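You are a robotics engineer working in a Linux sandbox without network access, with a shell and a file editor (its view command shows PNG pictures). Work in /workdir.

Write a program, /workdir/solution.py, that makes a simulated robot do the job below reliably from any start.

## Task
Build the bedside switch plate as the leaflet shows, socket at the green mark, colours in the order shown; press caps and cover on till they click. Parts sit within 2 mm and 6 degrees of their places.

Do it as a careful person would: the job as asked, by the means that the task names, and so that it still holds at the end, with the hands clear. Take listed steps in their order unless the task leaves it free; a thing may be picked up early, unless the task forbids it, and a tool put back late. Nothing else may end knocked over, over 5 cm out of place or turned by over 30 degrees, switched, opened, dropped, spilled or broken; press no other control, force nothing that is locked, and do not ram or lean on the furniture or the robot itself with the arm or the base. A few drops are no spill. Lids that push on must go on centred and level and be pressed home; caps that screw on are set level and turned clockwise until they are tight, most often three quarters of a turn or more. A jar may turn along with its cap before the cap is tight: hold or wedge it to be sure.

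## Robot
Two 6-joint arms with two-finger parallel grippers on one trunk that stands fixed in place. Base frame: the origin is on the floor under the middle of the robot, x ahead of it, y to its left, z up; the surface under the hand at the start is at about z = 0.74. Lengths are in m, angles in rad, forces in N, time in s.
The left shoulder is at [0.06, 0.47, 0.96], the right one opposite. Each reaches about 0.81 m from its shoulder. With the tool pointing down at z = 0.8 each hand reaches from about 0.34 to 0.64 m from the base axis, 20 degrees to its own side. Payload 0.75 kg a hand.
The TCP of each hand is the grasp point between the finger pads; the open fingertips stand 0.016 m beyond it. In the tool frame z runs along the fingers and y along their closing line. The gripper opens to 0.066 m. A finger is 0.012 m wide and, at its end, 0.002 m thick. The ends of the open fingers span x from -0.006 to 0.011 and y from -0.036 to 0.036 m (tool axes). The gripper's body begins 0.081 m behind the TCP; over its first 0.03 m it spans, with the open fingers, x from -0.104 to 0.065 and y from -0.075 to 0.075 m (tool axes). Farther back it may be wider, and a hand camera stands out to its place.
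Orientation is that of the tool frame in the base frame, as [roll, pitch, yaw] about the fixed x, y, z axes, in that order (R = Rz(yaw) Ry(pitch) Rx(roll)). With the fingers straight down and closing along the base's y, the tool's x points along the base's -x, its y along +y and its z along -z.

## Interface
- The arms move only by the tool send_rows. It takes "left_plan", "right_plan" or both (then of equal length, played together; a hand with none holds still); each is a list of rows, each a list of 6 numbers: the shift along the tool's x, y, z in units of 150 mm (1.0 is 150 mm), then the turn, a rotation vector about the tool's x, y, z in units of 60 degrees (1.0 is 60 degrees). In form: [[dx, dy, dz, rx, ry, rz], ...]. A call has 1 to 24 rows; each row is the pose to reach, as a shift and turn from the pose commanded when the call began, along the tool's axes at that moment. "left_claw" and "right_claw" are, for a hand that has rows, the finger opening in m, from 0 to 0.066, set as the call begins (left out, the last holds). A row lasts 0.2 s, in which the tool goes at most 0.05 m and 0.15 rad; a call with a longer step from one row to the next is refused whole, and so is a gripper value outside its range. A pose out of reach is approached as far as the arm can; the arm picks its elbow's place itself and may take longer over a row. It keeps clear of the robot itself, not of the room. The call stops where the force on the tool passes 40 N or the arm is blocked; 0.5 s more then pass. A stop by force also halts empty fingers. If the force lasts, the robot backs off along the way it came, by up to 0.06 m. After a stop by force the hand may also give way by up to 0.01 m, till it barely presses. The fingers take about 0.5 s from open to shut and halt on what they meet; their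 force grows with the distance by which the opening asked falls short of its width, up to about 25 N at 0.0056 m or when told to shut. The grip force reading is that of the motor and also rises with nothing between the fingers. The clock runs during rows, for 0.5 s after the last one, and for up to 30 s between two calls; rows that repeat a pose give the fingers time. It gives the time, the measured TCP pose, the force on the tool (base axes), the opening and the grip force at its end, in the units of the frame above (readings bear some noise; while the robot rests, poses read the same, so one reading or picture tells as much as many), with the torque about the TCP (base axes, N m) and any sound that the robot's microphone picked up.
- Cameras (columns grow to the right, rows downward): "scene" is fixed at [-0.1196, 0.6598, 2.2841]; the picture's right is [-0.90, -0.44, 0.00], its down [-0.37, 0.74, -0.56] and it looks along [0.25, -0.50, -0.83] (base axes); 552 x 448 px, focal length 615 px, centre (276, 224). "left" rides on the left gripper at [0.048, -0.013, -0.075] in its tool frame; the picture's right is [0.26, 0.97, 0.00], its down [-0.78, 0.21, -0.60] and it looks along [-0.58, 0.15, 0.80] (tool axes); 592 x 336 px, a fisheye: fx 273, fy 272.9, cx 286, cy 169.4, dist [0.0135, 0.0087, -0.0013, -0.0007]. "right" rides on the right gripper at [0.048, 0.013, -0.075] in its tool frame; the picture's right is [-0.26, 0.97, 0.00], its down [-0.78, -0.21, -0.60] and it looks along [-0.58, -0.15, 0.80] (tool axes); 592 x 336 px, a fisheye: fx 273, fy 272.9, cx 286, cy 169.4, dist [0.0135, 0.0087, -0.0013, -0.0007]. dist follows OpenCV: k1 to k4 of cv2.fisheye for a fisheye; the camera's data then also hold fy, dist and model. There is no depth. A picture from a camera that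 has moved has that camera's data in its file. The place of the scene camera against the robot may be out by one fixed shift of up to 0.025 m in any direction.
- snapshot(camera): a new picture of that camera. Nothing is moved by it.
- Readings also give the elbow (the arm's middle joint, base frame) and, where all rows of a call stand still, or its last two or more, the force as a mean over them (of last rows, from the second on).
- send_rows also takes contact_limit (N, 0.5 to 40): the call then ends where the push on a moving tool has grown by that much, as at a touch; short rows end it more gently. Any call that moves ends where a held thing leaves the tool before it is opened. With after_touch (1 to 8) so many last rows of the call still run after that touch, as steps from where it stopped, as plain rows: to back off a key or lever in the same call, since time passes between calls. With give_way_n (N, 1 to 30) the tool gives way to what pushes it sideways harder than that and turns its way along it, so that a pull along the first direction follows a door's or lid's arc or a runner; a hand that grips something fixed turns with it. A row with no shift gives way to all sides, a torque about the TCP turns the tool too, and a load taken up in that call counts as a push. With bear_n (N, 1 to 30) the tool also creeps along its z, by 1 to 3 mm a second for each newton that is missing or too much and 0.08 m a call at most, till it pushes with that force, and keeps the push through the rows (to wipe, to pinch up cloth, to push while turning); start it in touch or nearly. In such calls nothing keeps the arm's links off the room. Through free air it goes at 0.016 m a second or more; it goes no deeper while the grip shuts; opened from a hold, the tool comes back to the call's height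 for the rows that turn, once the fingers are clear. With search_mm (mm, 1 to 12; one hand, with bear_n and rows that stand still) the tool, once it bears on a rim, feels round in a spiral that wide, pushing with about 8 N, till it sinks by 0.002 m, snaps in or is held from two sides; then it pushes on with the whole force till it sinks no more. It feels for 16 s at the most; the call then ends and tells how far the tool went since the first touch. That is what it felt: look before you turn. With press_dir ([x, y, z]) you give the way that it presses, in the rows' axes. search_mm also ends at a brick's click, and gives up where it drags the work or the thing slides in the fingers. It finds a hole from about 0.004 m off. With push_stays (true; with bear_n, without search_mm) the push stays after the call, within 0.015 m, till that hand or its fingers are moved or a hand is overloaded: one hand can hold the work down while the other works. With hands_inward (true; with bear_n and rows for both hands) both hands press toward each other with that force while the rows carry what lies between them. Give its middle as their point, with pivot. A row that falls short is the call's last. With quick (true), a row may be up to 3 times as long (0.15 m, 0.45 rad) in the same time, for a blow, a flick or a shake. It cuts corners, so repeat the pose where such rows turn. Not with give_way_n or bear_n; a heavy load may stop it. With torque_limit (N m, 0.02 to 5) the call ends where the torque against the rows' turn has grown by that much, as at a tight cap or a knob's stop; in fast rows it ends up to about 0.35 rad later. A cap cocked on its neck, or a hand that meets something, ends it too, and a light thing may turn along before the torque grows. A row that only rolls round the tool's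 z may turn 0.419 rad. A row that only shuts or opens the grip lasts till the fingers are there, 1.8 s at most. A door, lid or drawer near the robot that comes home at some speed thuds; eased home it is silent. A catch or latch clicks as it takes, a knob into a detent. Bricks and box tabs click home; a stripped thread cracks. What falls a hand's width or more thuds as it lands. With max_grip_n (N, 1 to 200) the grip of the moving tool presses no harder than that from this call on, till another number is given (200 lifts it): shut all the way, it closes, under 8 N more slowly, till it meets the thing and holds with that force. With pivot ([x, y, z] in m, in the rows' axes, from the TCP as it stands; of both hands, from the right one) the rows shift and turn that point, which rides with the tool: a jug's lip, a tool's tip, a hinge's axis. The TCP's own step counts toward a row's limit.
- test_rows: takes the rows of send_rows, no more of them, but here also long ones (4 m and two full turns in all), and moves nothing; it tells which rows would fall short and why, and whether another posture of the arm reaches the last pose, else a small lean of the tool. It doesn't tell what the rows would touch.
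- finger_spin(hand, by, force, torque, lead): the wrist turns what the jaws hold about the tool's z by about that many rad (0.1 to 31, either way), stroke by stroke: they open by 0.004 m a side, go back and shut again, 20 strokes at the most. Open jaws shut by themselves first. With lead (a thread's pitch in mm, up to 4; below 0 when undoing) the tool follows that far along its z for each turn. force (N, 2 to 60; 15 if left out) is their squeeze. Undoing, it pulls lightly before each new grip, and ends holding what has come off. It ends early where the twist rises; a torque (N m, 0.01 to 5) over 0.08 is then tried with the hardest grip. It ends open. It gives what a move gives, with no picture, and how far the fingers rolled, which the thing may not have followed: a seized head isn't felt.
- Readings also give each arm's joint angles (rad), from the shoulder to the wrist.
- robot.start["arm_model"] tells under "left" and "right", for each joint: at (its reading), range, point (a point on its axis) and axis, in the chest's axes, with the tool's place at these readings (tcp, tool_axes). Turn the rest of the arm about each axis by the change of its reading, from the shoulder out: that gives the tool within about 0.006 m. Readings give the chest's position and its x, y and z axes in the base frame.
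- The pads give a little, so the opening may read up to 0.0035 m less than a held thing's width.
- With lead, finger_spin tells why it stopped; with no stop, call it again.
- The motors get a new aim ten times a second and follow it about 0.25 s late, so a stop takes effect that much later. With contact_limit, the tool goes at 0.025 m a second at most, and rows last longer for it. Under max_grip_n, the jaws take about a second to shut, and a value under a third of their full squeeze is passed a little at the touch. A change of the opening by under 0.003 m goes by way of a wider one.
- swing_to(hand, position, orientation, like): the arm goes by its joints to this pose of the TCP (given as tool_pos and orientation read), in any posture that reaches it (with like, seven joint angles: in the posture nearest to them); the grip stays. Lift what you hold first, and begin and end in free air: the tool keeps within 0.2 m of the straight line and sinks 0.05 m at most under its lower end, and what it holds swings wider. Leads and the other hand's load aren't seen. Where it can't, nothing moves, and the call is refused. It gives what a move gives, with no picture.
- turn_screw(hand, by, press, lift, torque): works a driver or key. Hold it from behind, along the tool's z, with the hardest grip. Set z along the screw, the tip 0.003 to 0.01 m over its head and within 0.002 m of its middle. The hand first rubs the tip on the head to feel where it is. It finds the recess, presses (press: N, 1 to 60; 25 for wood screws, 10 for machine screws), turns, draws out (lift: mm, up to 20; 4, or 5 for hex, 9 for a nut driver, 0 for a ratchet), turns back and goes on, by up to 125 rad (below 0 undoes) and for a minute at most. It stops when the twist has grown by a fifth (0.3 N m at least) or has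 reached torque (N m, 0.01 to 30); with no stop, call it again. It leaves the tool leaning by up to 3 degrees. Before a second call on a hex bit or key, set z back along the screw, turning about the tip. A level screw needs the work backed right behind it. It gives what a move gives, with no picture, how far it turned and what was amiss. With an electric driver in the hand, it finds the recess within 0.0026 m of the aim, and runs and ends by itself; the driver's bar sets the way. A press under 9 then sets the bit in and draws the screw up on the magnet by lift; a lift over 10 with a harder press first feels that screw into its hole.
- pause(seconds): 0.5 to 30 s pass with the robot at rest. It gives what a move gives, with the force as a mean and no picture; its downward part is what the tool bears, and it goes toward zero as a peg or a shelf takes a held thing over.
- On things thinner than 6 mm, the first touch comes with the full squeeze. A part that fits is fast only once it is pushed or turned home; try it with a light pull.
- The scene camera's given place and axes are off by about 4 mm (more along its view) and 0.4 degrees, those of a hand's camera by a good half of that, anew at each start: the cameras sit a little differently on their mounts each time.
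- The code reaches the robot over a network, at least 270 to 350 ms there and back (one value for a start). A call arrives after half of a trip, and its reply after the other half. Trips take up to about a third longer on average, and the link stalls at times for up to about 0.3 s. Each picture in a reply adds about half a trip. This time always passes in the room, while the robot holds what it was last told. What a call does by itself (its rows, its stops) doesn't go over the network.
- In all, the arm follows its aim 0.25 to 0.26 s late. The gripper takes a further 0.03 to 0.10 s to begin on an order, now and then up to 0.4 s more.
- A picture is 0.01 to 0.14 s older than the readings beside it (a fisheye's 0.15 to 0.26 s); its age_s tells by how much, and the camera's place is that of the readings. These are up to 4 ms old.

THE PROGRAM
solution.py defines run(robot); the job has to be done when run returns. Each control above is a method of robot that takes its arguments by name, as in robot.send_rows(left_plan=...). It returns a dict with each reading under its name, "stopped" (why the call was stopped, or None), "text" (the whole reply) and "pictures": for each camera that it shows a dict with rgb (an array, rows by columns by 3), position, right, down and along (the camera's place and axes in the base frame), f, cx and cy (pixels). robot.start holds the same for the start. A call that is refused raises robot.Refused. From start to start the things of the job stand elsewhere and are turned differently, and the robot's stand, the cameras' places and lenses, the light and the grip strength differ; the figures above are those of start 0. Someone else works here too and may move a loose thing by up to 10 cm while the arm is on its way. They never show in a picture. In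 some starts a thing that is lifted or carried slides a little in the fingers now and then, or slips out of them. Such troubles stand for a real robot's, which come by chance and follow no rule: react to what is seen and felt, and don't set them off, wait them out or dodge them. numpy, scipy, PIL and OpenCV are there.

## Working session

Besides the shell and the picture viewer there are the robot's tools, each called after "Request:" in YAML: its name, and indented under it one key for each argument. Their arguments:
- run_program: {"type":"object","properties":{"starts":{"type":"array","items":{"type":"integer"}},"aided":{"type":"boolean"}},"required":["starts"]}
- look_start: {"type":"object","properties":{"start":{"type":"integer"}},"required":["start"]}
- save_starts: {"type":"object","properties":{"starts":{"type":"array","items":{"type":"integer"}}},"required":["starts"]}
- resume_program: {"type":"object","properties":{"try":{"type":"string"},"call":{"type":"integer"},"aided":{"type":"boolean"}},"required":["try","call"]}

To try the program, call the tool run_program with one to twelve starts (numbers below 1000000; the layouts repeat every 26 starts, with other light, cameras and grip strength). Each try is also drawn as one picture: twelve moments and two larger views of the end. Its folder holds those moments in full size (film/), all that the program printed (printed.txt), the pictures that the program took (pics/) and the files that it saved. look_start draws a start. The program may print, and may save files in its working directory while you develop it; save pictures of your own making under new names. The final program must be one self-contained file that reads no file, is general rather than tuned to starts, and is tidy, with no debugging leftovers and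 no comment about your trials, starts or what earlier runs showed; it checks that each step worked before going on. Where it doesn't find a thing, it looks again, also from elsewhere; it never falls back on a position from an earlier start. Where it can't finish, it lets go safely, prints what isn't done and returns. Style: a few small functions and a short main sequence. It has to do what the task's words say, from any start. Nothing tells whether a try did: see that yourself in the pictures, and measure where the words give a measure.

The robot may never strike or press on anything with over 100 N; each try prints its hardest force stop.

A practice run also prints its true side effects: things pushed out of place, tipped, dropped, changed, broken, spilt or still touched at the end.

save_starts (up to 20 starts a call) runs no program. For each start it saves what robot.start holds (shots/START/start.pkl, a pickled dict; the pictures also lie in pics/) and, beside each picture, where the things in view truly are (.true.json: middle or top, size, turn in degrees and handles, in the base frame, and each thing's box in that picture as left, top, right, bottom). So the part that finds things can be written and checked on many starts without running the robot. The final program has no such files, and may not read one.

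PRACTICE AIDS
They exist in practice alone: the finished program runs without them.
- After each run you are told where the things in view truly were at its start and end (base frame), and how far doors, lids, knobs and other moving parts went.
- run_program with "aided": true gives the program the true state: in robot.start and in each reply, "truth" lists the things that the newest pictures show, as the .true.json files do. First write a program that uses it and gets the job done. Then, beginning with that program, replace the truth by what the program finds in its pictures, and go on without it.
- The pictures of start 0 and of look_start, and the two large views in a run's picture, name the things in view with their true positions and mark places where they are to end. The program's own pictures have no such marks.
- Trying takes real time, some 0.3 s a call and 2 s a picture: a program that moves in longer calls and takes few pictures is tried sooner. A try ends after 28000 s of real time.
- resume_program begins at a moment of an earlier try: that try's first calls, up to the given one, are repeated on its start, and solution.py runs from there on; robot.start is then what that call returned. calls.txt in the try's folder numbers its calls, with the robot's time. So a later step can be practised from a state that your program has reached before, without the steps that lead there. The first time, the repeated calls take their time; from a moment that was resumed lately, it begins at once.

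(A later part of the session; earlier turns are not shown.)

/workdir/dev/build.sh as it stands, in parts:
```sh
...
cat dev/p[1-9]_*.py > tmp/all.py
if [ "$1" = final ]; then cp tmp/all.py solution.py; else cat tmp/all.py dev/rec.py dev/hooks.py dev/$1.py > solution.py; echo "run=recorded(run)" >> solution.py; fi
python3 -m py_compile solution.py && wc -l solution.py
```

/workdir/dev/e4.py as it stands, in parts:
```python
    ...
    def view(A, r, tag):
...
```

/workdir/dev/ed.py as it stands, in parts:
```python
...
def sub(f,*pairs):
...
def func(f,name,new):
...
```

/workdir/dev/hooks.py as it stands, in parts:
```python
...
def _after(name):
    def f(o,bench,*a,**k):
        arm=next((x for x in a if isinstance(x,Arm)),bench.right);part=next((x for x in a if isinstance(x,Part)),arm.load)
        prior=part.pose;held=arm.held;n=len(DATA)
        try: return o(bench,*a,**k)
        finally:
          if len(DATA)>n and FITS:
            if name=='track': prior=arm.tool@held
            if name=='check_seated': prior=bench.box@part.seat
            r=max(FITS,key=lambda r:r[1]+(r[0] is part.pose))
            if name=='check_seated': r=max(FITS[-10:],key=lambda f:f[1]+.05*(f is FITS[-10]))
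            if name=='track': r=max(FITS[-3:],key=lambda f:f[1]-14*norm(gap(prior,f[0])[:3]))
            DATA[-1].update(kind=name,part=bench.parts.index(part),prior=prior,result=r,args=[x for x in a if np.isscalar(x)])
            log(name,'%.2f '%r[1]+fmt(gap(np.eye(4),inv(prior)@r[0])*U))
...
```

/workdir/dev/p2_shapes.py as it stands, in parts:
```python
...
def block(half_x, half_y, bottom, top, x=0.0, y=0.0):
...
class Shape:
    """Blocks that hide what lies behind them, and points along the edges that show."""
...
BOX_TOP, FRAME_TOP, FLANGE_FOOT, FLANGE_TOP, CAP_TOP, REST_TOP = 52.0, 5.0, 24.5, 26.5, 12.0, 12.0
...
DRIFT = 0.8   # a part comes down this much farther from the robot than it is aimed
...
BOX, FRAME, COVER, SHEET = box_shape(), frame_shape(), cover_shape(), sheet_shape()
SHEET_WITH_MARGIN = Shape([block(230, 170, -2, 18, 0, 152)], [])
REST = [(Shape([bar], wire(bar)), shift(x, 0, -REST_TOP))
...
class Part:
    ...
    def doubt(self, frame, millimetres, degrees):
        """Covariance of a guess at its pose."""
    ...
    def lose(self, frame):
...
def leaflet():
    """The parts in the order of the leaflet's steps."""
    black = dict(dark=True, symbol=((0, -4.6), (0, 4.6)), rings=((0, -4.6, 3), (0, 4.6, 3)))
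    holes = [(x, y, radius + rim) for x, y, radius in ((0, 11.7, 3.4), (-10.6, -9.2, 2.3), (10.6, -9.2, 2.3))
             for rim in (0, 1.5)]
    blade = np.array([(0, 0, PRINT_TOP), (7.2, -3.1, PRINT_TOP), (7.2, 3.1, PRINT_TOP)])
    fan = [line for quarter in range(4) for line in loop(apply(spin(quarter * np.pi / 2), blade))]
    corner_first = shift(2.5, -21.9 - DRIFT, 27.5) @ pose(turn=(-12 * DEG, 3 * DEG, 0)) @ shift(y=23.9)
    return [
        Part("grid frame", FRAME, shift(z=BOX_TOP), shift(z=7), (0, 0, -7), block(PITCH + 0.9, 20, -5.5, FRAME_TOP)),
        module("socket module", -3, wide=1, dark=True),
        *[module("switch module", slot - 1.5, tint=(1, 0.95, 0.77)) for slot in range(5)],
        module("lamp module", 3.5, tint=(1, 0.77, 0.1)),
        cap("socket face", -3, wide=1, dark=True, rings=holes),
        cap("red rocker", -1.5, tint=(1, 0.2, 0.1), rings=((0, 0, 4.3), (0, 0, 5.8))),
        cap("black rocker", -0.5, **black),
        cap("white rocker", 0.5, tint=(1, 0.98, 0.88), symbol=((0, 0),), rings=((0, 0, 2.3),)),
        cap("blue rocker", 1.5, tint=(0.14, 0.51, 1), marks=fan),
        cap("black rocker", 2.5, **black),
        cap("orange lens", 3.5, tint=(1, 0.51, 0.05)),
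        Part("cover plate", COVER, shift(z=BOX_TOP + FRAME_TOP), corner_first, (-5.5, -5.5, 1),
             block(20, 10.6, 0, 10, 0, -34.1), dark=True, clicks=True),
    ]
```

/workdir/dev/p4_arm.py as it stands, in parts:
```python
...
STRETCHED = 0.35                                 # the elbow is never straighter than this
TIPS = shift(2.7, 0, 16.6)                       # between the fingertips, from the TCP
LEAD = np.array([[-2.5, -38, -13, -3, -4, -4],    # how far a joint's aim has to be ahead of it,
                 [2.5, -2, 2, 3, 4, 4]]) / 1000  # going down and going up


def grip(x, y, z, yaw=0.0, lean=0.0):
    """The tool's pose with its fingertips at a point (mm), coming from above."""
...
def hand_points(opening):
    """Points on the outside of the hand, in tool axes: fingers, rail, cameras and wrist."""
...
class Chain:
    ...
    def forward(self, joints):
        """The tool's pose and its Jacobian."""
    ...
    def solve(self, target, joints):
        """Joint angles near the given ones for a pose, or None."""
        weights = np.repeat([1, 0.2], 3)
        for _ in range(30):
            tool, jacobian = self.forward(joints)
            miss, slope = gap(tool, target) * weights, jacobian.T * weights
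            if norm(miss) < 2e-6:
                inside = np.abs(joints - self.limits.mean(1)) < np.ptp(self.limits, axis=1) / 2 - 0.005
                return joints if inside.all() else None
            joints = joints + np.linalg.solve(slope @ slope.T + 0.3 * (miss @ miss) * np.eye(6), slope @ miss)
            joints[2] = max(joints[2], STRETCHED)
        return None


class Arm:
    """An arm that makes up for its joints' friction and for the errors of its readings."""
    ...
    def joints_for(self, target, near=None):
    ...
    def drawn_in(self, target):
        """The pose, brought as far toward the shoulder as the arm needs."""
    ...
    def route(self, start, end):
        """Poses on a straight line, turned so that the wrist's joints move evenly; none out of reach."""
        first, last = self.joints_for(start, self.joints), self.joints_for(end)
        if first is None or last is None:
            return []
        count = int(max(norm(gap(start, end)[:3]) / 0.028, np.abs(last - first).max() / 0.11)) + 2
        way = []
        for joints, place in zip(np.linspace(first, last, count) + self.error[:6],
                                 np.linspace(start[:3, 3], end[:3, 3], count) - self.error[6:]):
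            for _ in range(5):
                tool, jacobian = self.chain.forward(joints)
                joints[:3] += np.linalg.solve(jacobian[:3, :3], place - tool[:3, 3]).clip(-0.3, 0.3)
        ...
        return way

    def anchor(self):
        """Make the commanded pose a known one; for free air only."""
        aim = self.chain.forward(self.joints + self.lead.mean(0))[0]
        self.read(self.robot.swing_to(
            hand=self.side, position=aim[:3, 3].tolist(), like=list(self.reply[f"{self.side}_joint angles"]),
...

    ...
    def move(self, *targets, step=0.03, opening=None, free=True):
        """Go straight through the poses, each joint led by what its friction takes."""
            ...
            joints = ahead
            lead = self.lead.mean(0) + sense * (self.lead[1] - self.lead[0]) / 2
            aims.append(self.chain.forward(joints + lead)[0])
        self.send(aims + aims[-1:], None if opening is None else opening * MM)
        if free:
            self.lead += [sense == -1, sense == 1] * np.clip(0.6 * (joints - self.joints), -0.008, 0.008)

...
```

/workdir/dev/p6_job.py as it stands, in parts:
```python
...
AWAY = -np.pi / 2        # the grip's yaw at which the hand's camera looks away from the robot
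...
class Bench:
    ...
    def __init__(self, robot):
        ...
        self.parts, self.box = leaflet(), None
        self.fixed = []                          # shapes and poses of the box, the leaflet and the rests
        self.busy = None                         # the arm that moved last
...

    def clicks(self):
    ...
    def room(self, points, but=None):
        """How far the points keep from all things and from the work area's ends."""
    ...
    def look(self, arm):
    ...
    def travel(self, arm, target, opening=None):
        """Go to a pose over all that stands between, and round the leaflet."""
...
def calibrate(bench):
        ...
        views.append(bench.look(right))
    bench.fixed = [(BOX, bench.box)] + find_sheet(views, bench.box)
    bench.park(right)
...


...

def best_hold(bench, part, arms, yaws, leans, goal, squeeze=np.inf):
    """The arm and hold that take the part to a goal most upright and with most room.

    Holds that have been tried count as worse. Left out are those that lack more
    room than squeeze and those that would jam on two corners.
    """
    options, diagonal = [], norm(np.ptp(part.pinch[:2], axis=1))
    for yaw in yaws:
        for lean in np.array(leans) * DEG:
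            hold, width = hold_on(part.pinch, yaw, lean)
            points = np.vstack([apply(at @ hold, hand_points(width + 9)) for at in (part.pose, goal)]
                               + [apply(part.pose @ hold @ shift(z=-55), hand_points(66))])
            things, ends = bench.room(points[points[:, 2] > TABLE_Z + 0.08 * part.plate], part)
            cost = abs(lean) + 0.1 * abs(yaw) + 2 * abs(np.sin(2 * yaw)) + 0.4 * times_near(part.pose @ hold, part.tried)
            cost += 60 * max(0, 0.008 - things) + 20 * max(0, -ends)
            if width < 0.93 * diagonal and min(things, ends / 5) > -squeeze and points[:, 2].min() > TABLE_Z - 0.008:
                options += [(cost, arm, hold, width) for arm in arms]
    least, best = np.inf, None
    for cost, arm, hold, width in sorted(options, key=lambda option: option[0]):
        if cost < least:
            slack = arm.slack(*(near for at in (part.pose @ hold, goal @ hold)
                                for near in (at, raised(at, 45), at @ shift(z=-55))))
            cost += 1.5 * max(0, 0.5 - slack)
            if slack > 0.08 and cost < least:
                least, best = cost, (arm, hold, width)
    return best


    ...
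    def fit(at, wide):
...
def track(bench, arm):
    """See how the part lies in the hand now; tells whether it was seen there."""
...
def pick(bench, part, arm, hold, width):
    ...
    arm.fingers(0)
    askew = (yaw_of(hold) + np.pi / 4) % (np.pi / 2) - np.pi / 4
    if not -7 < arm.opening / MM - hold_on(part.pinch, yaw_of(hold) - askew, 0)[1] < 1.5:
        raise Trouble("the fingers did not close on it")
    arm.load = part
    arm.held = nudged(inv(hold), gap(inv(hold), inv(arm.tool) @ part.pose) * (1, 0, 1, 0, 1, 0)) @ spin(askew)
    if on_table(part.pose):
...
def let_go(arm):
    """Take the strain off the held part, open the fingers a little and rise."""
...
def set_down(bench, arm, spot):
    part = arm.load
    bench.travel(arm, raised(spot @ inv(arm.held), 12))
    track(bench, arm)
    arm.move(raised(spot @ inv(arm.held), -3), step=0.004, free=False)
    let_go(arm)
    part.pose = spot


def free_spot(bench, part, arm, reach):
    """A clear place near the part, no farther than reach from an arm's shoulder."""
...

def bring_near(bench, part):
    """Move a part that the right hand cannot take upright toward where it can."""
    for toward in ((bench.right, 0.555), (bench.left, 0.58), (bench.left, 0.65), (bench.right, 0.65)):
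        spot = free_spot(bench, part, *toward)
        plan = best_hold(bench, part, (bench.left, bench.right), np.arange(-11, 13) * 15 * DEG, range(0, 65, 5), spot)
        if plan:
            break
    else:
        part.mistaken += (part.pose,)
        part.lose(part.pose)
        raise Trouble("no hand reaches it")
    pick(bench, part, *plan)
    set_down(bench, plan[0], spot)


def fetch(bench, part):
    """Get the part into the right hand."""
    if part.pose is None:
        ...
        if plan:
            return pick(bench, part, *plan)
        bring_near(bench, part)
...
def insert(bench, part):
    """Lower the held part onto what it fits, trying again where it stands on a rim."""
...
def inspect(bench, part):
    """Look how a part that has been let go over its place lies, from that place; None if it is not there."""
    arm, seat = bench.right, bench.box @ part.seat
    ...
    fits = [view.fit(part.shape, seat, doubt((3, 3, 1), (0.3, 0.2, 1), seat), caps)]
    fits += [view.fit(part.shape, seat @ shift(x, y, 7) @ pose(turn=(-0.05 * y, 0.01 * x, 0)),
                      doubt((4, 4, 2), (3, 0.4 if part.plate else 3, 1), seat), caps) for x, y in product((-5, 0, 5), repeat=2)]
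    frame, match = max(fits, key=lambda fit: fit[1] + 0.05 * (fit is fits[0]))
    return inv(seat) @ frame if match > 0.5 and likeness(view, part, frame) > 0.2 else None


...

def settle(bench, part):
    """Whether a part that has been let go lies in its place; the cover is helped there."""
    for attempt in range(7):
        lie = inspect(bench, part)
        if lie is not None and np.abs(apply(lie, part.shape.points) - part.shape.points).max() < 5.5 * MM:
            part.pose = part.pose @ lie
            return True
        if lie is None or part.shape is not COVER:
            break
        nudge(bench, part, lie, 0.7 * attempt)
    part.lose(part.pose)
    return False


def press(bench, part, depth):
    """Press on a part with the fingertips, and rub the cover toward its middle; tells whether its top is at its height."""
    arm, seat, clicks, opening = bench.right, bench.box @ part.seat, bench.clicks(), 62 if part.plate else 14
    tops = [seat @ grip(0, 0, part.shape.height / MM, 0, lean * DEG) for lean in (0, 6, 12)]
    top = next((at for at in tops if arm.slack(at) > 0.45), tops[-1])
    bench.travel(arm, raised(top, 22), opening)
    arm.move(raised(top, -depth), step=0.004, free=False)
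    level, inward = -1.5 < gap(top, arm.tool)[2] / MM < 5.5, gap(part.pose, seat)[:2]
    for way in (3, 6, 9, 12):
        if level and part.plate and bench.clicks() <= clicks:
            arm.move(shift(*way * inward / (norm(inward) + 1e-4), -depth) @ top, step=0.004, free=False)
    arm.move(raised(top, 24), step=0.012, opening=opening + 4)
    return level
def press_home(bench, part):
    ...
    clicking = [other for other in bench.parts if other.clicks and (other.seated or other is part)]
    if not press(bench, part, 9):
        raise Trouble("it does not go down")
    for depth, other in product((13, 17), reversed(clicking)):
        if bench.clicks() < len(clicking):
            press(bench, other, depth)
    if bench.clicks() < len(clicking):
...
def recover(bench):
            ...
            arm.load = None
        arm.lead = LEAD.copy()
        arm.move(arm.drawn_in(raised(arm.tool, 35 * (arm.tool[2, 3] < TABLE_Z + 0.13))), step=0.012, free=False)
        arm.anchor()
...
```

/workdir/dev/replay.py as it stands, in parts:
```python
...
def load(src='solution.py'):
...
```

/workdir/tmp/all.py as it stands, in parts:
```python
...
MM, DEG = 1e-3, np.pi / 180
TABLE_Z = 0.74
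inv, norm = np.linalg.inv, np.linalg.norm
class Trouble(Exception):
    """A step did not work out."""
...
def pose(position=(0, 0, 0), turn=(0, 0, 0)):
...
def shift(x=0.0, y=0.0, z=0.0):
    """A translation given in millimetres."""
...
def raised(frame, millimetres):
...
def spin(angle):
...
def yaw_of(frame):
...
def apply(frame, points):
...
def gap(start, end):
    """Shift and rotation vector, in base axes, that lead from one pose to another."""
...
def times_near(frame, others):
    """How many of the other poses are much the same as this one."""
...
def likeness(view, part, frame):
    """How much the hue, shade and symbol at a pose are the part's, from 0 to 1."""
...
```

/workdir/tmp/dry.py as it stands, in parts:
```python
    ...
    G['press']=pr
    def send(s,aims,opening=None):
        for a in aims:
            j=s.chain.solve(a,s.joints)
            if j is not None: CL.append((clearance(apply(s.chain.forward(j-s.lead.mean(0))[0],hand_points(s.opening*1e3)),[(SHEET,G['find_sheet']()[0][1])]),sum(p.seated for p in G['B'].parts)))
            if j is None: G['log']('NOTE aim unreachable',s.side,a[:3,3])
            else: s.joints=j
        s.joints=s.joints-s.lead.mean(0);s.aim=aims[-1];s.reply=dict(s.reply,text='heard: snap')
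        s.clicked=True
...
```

```bash
cd /workdir && cat > tmp/e.py <<'EOF'
import sys;sys.path.insert(0,'dev')
from ed import *
sub('p4_arm.py','''LEAD = np.array([[-2.5, -38, -13, -3, -4, -4],    # how far a joint's aim has to be ahead of it,
                 [2.5, -2, 2, 3, 4, 4]]) / 1000  # going down and going up
''','''LEAD = np.array([[-2.5, -46, -12, -3, -4, -4],   # how far a joint's aim has to be ahead of it,
                 [2.5, -5, 0, 3, 4, 4]]) / 1000  # as its angle falls and as it grows
''','''            if norm(miss) < 2e-6:
''','''            if norm(miss) < 2e-6:
                joints = (joints + np.pi) % (2 * np.pi) - np.pi
''','''            joints[2] = max(joints[2], STRETCHED)
''','''            joints[[2, 4]] = np.maximum(joints[[2, 4]], (STRETCHED, 0.1))
''','self.joints_for(start, self.joints), self','self.joints_for(start), self',
'''        aim = self.chain.forward(self.joints + self.lead.mean(0))[0]
''','''        aim = self.aim_for(self.joints, 0)
''','''    def anchor(self):
''','''    def aim_for(self, joints, sense):
        """The pose to command for joints that move in the given senses; the shoulder's lag grows with the reach."""
        lead = self.lead.mean(0) + sense * (self.lead[1] - self.lead[0]) / 2
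        lead[1] *= norm(self.chain.forward(joints)[0][:2, 3] - self.chain.pivots[1, :2]) / 0.5
        return self.chain.forward(joints + lead)[0]

    def anchor(self):
''','''            lead = self.lead.mean(0) + sense * (self.lead[1] - self.lead[0]) / 2
            aims.append(self.chain.forward(joints + lead)[0])
''','''            aims.append(self.aim_for(joints, sense))
''','np.clip(0.6 * (joints - self.joints), -0.008, 0.008)','np.clip(0.15 * (joints - self.joints), -0.002, 0.002)')
sub('p2_shapes.py','shift(z=BOX_TOP), shift(z=7),','shift(z=BOX_TOP), shift(0.5, -DRIFT, 7),','-21.9 - DRIFT, 27.5','-21.9 - DRIFT, 28','(-5.5, -5.5, 1)','(-4.5, -4.5, 0)',
'''SHEET_WITH_MARGIN =''','''TRUNK = Shape([block(135, 250, 0, 1500)], [])
SHEET_WITH_MARGIN =''')
sub('p6_job.py','''    bench.fixed = [(BOX, bench.box)] +''','''    bench.fixed = [(BOX, bench.box), (TRUNK, np.eye(4))] +''',
'# shapes and poses of the box, the leaflet and the rests','# shapes and poses of what stands in the way',
'''        arm.lead = LEAD.copy()
''','',
'''    askew = (yaw_of(hold) + np.pi / 4) % (np.pi / 2) - np.pi / 4
    if not -7 < arm.opening / MM - hold_on(part.pinch, yaw_of(hold) - askew, 0)[1] < 1.5:''','''    turn = askew(yaw_of(hold))
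    if not -7 < arm.opening / MM - hold_on(part.pinch, yaw_of(hold) - turn, 0)[1] < 1.5:''','@ spin(askew)','@ spin(turn)',
'''    bench.travel(arm, raised(spot @ inv(arm.held), 12))
    track(bench, arm)
    arm.move(raised(spot @ inv(arm.held), -3), step=0.004, free=False)
    let_go(arm)
    part.pose = spot
''','''    bench.travel(arm, arm.drawn_in(raised(spot @ inv(arm.held), 12)))
    track(bench, arm)
    down = arm.drawn_in(raised(spot @ inv(arm.held), -5))
    arm.move(raised(down, 12), down, step=0.004, free=False)
    let_go(arm)
    part.pose = raised(down @ arm.held, 5)
''','return pick(bench, part, *plan)','return pick(bench, part, *plan[1:])')
func('p6_job.py','hold_on','''
def askew(yaw):
    """How far closing fingers turn a part that they meet at this yaw."""
    return (yaw + np.pi / 4) % (np.pi / 2) - np.pi / 4


def hold_on(pinch, yaw, lean):
    """The tool's pose on a block, and the width between the fingers; the farthest reach takes only the near end."""
    (x, y, _), size, heading = pinch.mean(1), np.ptp(pinch[:2], axis=1), np.array([np.cos(yaw), np.sin(yaw)])
    short = max(0, lean / DEG - 47) / 13 * (size @ np.abs(heading) / 2 - 3) - 7 * np.sin(lean)
    return shift(*short * heading) @ grip(x, y, pinch[2, 0] + 4.8 * abs(np.sin(lean)), yaw, lean), size[::-1] @ np.abs(heading)
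''')
func('p6_job.py','best_hold','''
def best_hold(bench, part, arms, yaws, leans, goal, squeeze=np.inf):
    """The cost, arm, hold and width that take the part to a goal most upright and with most room.

    Holds that have been tried count as worse. Left out are those that lack more
    room than squeeze and those that would jam on two corners.
    """
    options, diagonal = [], norm(np.ptp(part.pinch[:2], axis=1))
    for yaw, lean in product(yaws, np.array(leans) * DEG):
        hold, width = hold_on(part.pinch, yaw, lean)
        ends = part.pose @ hold, goal @ spin(-askew(yaw)) @ hold
        points = np.vstack([apply(at, hand_points(width + 9)) for at in ends] + [apply(ends[0] @ shift(z=-55), hand_points(66))])
        things, sides = bench.room(points[points[:, 2] > TABLE_Z + 0.08 * part.plate], part)
        cost = abs(lean) + 0.1 * abs(yaw) + 2 * abs(np.sin(2 * yaw)) + 0.4 * times_near(ends[0], part.tried)
        cost += 60 * max(0, 0.008 - things) + 20 * max(0, -sides)
        if width < 0.93 * diagonal and min(things, sides / 5) > -squeeze and points[:, 2].min() > TABLE_Z - 0.008:
            options += [(cost, arm, hold, width, ends) for arm in arms]
    plans = []
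    for cost, arm, hold, width, ends in sorted(options, key=lambda option: option[0]):
        if all(cost < plan[0] for plan in plans):
            slack = arm.slack(*(near for at in ends for near in (at, raised(at, 45), at @ shift(z=-55))))
            if slack > 0.08:
                plans.append((cost + 1.5 * max(0, 0.5 - slack), arm, hold, width))
    return min(plans, key=lambda plan: plan[0], default=None)
''')
func('p6_job.py','bring_near','''
def bring_near(bench, part):
    """Move a part that the right hand cannot take upright toward where it can."""
    arms, options = (bench.left, bench.right), []
    for detour, *toward in ((0, bench.right, 0.555), (1, bench.left, 0.58), (1.3, bench.left, 0.65), (1.6, bench.right, 0.65)):
        spot = free_spot(bench, part, *toward)
        plan = best_hold(bench, part, arms, np.arange(-11, 13) * 15 * DEG, range(0, 65, 5), spot)
        if plan:
            options.append((plan[0] + detour + 3 * times_near(spot, [part.pose]), spot, *plan[1:]))
    if not options:
        part.mistaken += (part.pose,)
        part.lose(part.pose)
        raise Trouble("no hand reaches it")
    _, spot, arm, hold, width = min(options, key=lambda option: option[0])
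    pick(bench, part, arm, hold, width)
    set_down(bench, arm, spot)
''')
func('p6_job.py','nudge','''
def nudge(bench, cover, beyond=0.0):
    """Push the cover by its low edge to the middle, or so far beyond, for the opposite rail to drop off the caps."""
    arm, seat, half = bench.right, bench.box @ cover.seat, cover.shape.half
    lie = inv(seat) @ cover.pose
    low = lie[:2, 3] + lie[:2, 2] * half
    side = np.sign(low) * (np.abs(low) == np.abs(low).max())
    ways = [[seat @ grip(*side * (half / MM + out), 3, 0, lean * DEG) for out in (18 + np.abs(lie[:2, 3]) / MM, 6 - beyond)]
            for lean in range(0, 30, 5)]
    ways += [[seat @ grip(*side * (half / MM + out), 3, AWAY, lean * DEG) for out in (22 + np.abs(lie[:2, 3]) / MM, 9 - beyond)]
             for lean in range(0, 40, 5)]
    start, end = max(ways, key=lambda way: min(0.3, arm.slack(*way)))
    bench.travel(arm, arm.drawn_in(raised(start, 35)), 0)
    bench.look(arm)
    arm.move(start, step=0.012)
    arm.move(end, step=0.003, free=False)
    arm.move(start, arm.drawn_in(raised(start, 35)), step=0.012)
''')
sub('p6_job.py','''    """Look how a part that has been let go over its place lies, from that place; None if it is not there."""''','''    """Look how a part that has been let go over its place lies; tells whether it is there."""''',
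'''    fits += [view.fit(part.shape, seat @ shift(x, y, 7) @ pose(turn=(-0.05 * y, 0.01 * x, 0)),
                      doubt((4, 4, 2), (3, 0.4 if part.plate else 3, 1), seat), caps) for x, y in product((-5, 0, 5), repeat=2)]
    frame, match = max(fits, key=lambda fit: fit[1] + 0.05 * (fit is fits[0]))
    return inv(seat) @ frame if match > 0.5 and likeness(view, part, frame) > 0.2 else None
''','''    fits += [view.fit(part.shape, seat @ shift(6 * x, 7 * y, 8) @ pose(turn=(-0.23 * y, 0.05 * x, 0)),
                      doubt((wide, wide, 2), (wide, 0.5 if part.plate else 3, 1), seat), caps)
             for x, y, wide in product((-1, 0, 1), (-1, 0, 1), (2, 5))]
    part.pose, match = max(fits, key=lambda fit: fit[1])
    return match > 0.5 and likeness(view, part, part.pose) > 0.2
''')
func('p6_job.py','settle','''
def settle(bench, part):
    """Whether a part that has been let go lies in its place; the cover is helped there."""
    for attempt in range(7):
        if not inspect(bench, part):
            break
        if np.abs(apply(part.pose - bench.box @ part.seat, part.shape.points)).max() < 5.5 * MM:
            return True
        if part.shape is not COVER:
            break
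        nudge(bench, part, 0.7 * attempt)
    part.lose(bench.box @ part.seat)
    return False
''')
func('p6_job.py','press','''
def press(bench, part, depth):
    """Press on a part with the fingertips, the cover on its rails; tells whether its top is at its height."""
    arm, opening = bench.right, 62 if part.plate else 14
    tops = [bench.box @ part.seat @ grip(0, 0, part.shape.height / MM, 0, lean * DEG) for lean in (0, 6, 12)]
    top = max(tops, key=lambda at: min(0.45, arm.slack(at)))
    bench.travel(arm, raised(top, 22), opening)
    arm.move(raised(top, -depth), step=0.004, free=False)
    level = -1.5 < gap(top, arm.tool)[2] / MM < 5.5
    arm.move(raised(top, 24), step=0.012, opening=opening + 4)
    return level
''')
sub('p6_job.py','''        raise Trouble("it does not go down")
''','''        raise Trouble("it does not go down")
    if part.shape is COVER and bench.clicks() == before:
        nudge(bench, part)
''','''    if not press(bench, part, 9):
''','''    before = bench.clicks()
    if not press(bench, part, 9):
''')
sub('hooks.py',"r=max(FITS[-10:],key=lambda f:f[1]+.05*(f is FITS[-10]))","r=max(FITS[-19:],key=lambda f:f[1])")
EOF
python3 tmp/e.py && dev/build.sh m3 && sed -i 's/s.chain.forward(j-s.lead.mean(0))/s.chain.forward(j-ld(s,j))/; s/s.joints=s.joints-s.lead.mean(0)/s.joints=s.joints-ld(s,s.joints)/; s/^    def send(s,aims/    ld=lambda s,j:s.lead.mean(0)*[1,norm(s.chain.forward(j)[0][:2,3]-s.chain.pivots[1,:2])\/.5,1,1,1,1]\n    def send(s,aims/' tmp/dry.py && cat > tmp/n1.py <<'EOF'
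import sys;sys.path.insert(0,'dev')
from data import *
R=NS(start=pickle.load(open('shots/3/start.pkl','rb')));arm=Arm(R,'right')
for bx in(.485,.535,.555):
  seat=pose((bx,-.19,.797),(0,0,-np.pi/2))
  for side in((0,1),(0,-1),(1,0),(-1,0)):
    p=np.array(side)*(COVER.half/MM+25)
    print(bx,side,' '.join('%d'%(100*arm.slack(seat@grip(*p,3,0,l*DEG))) for l in range(0,30,5)),'|',' '.join('%d'%(100*arm.slack(seat@grip(*p,3,AWAY,l*DEG))) for l in range(0,45,5)))
EOF
python3 tmp/n1.py
```

```text
1373 solution.py
0.485 (0, 1) 51 60 67 74 79 84 | 50 65 78 89 99 98 79 65 56
0.485 (0, -1) 127 133 124 113 104 99 | 127 134 115 97 82 71 64 64 70
0.485 (1, 0) 131 133 136 136 136 139 | 130 127 102 78 54 32 14 8 18
0.485 (-1, 0) 0 28 44 57 68 76 | 0 28 45 57 68 77 84 91 97
0.535 (0, 1) 0 0 13 27 37 45 | 0 11 38 56 70 81 91 76 62
0.535 (0, -1) 106 112 117 122 125 119 | 105 114 122 110 92 76 65 60 62
0.535 (1, 0) 105 108 111 113 115 116 | 104 114 122 96 71 46 24 9 8
0.535 (-1, 0) 0 0 0 0 25 40 | 0 0 0 12 34 49 60 69 77
0.555 (0, 1) 0 0 0 0 2 18 | 0 0 8 37 55 68 80 83 66
0.555 (0, -1) 96 102 108 113 118 122 | 95 105 114 116 97 80 67 60 59
0.555 (1, 0) 94 97 99 102 103 105 | 93 104 114 105 78 53 30 11 6
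0.555 (-1, 0) 0 0 0 0 0 15 | 0 0 0 0 10 33 47 58 67
```

```bash
cd /workdir && ls && ls dev tmp | head -100 && wc -l dev/p*.py && cat dev/build.sh
```

```text
__pycache__
dev
pics
runs
shots
solution.py
start0
tmp
dev:
_r.py
build.sh
bundle.py
data.py
dbg.py
e1.py
e2.py
e3.py
e4.py
e5.py
ed.py
hooks.py
kin.py
lib0.py
m1.py
m2.py
m3.py
m4.py
mkres.py
p1_base.py
p2_shapes.py
p3_view.py
p4_arm.py
p5_find.py
p6_job.py
rec.py
replay.py
vis0.py

tmp:
A0.pkl
A26.pkl
a1.py
a10.py
a2.py
a3.py
a4.py
a5.py
a6.py
a7.py
a8.py
a9.py
all.py
an.py
b.png
b1.py
b2.py
b3.py
c1.py
c2.py
c3.py
cams0.pkl
cams26.pkl
cams52.pkl
cov.py
crop.py
ctl.py
d1.py
d2.py
d3.py
d4.py
d5.py
d6.py
d7.py
d8.py
dry.py
ds.py
e.py
f1.py
ft_36.pkl
ft_37.pkl
ft_38.pkl
ft_39.pkl
ft_40.pkl
ft_41.pkl
ft_42.pkl
ft_43.pkl
ft_44.pkl
ft_45.pkl
g1.py
g2.py
g3.py
h1.py
i1.py
i2.py
l1.py
l2.py
l3.py
l4.py
l5.py
l6.py
lay.py
lay.txt
leads.pkl
mont.py
n1.py
o1
o1.pkl
o1.py
   95 dev/p1_base.py
  187 dev/p2_shapes.py
  178 dev/p3_view.py
  218 dev/p4_arm.py
  102 dev/p5_find.py
  476 dev/p6_job.py
 1256 total
#!/bin/bash
# build.sh final | build.sh NAME (dev main dev/NAME.py)
cd /workdir
cat dev/p[1-9]_*.py > tmp/all.py
if [ "$1" = final ]; then cp tmp/all.py solution.py; else cat tmp/all.py dev/rec.py dev/hooks.py dev/$1.py > solution.py; echo "run=recorded(run)" >> solution.py; fi
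python3 -m py_compile solution.py && wc -l solution.py
```

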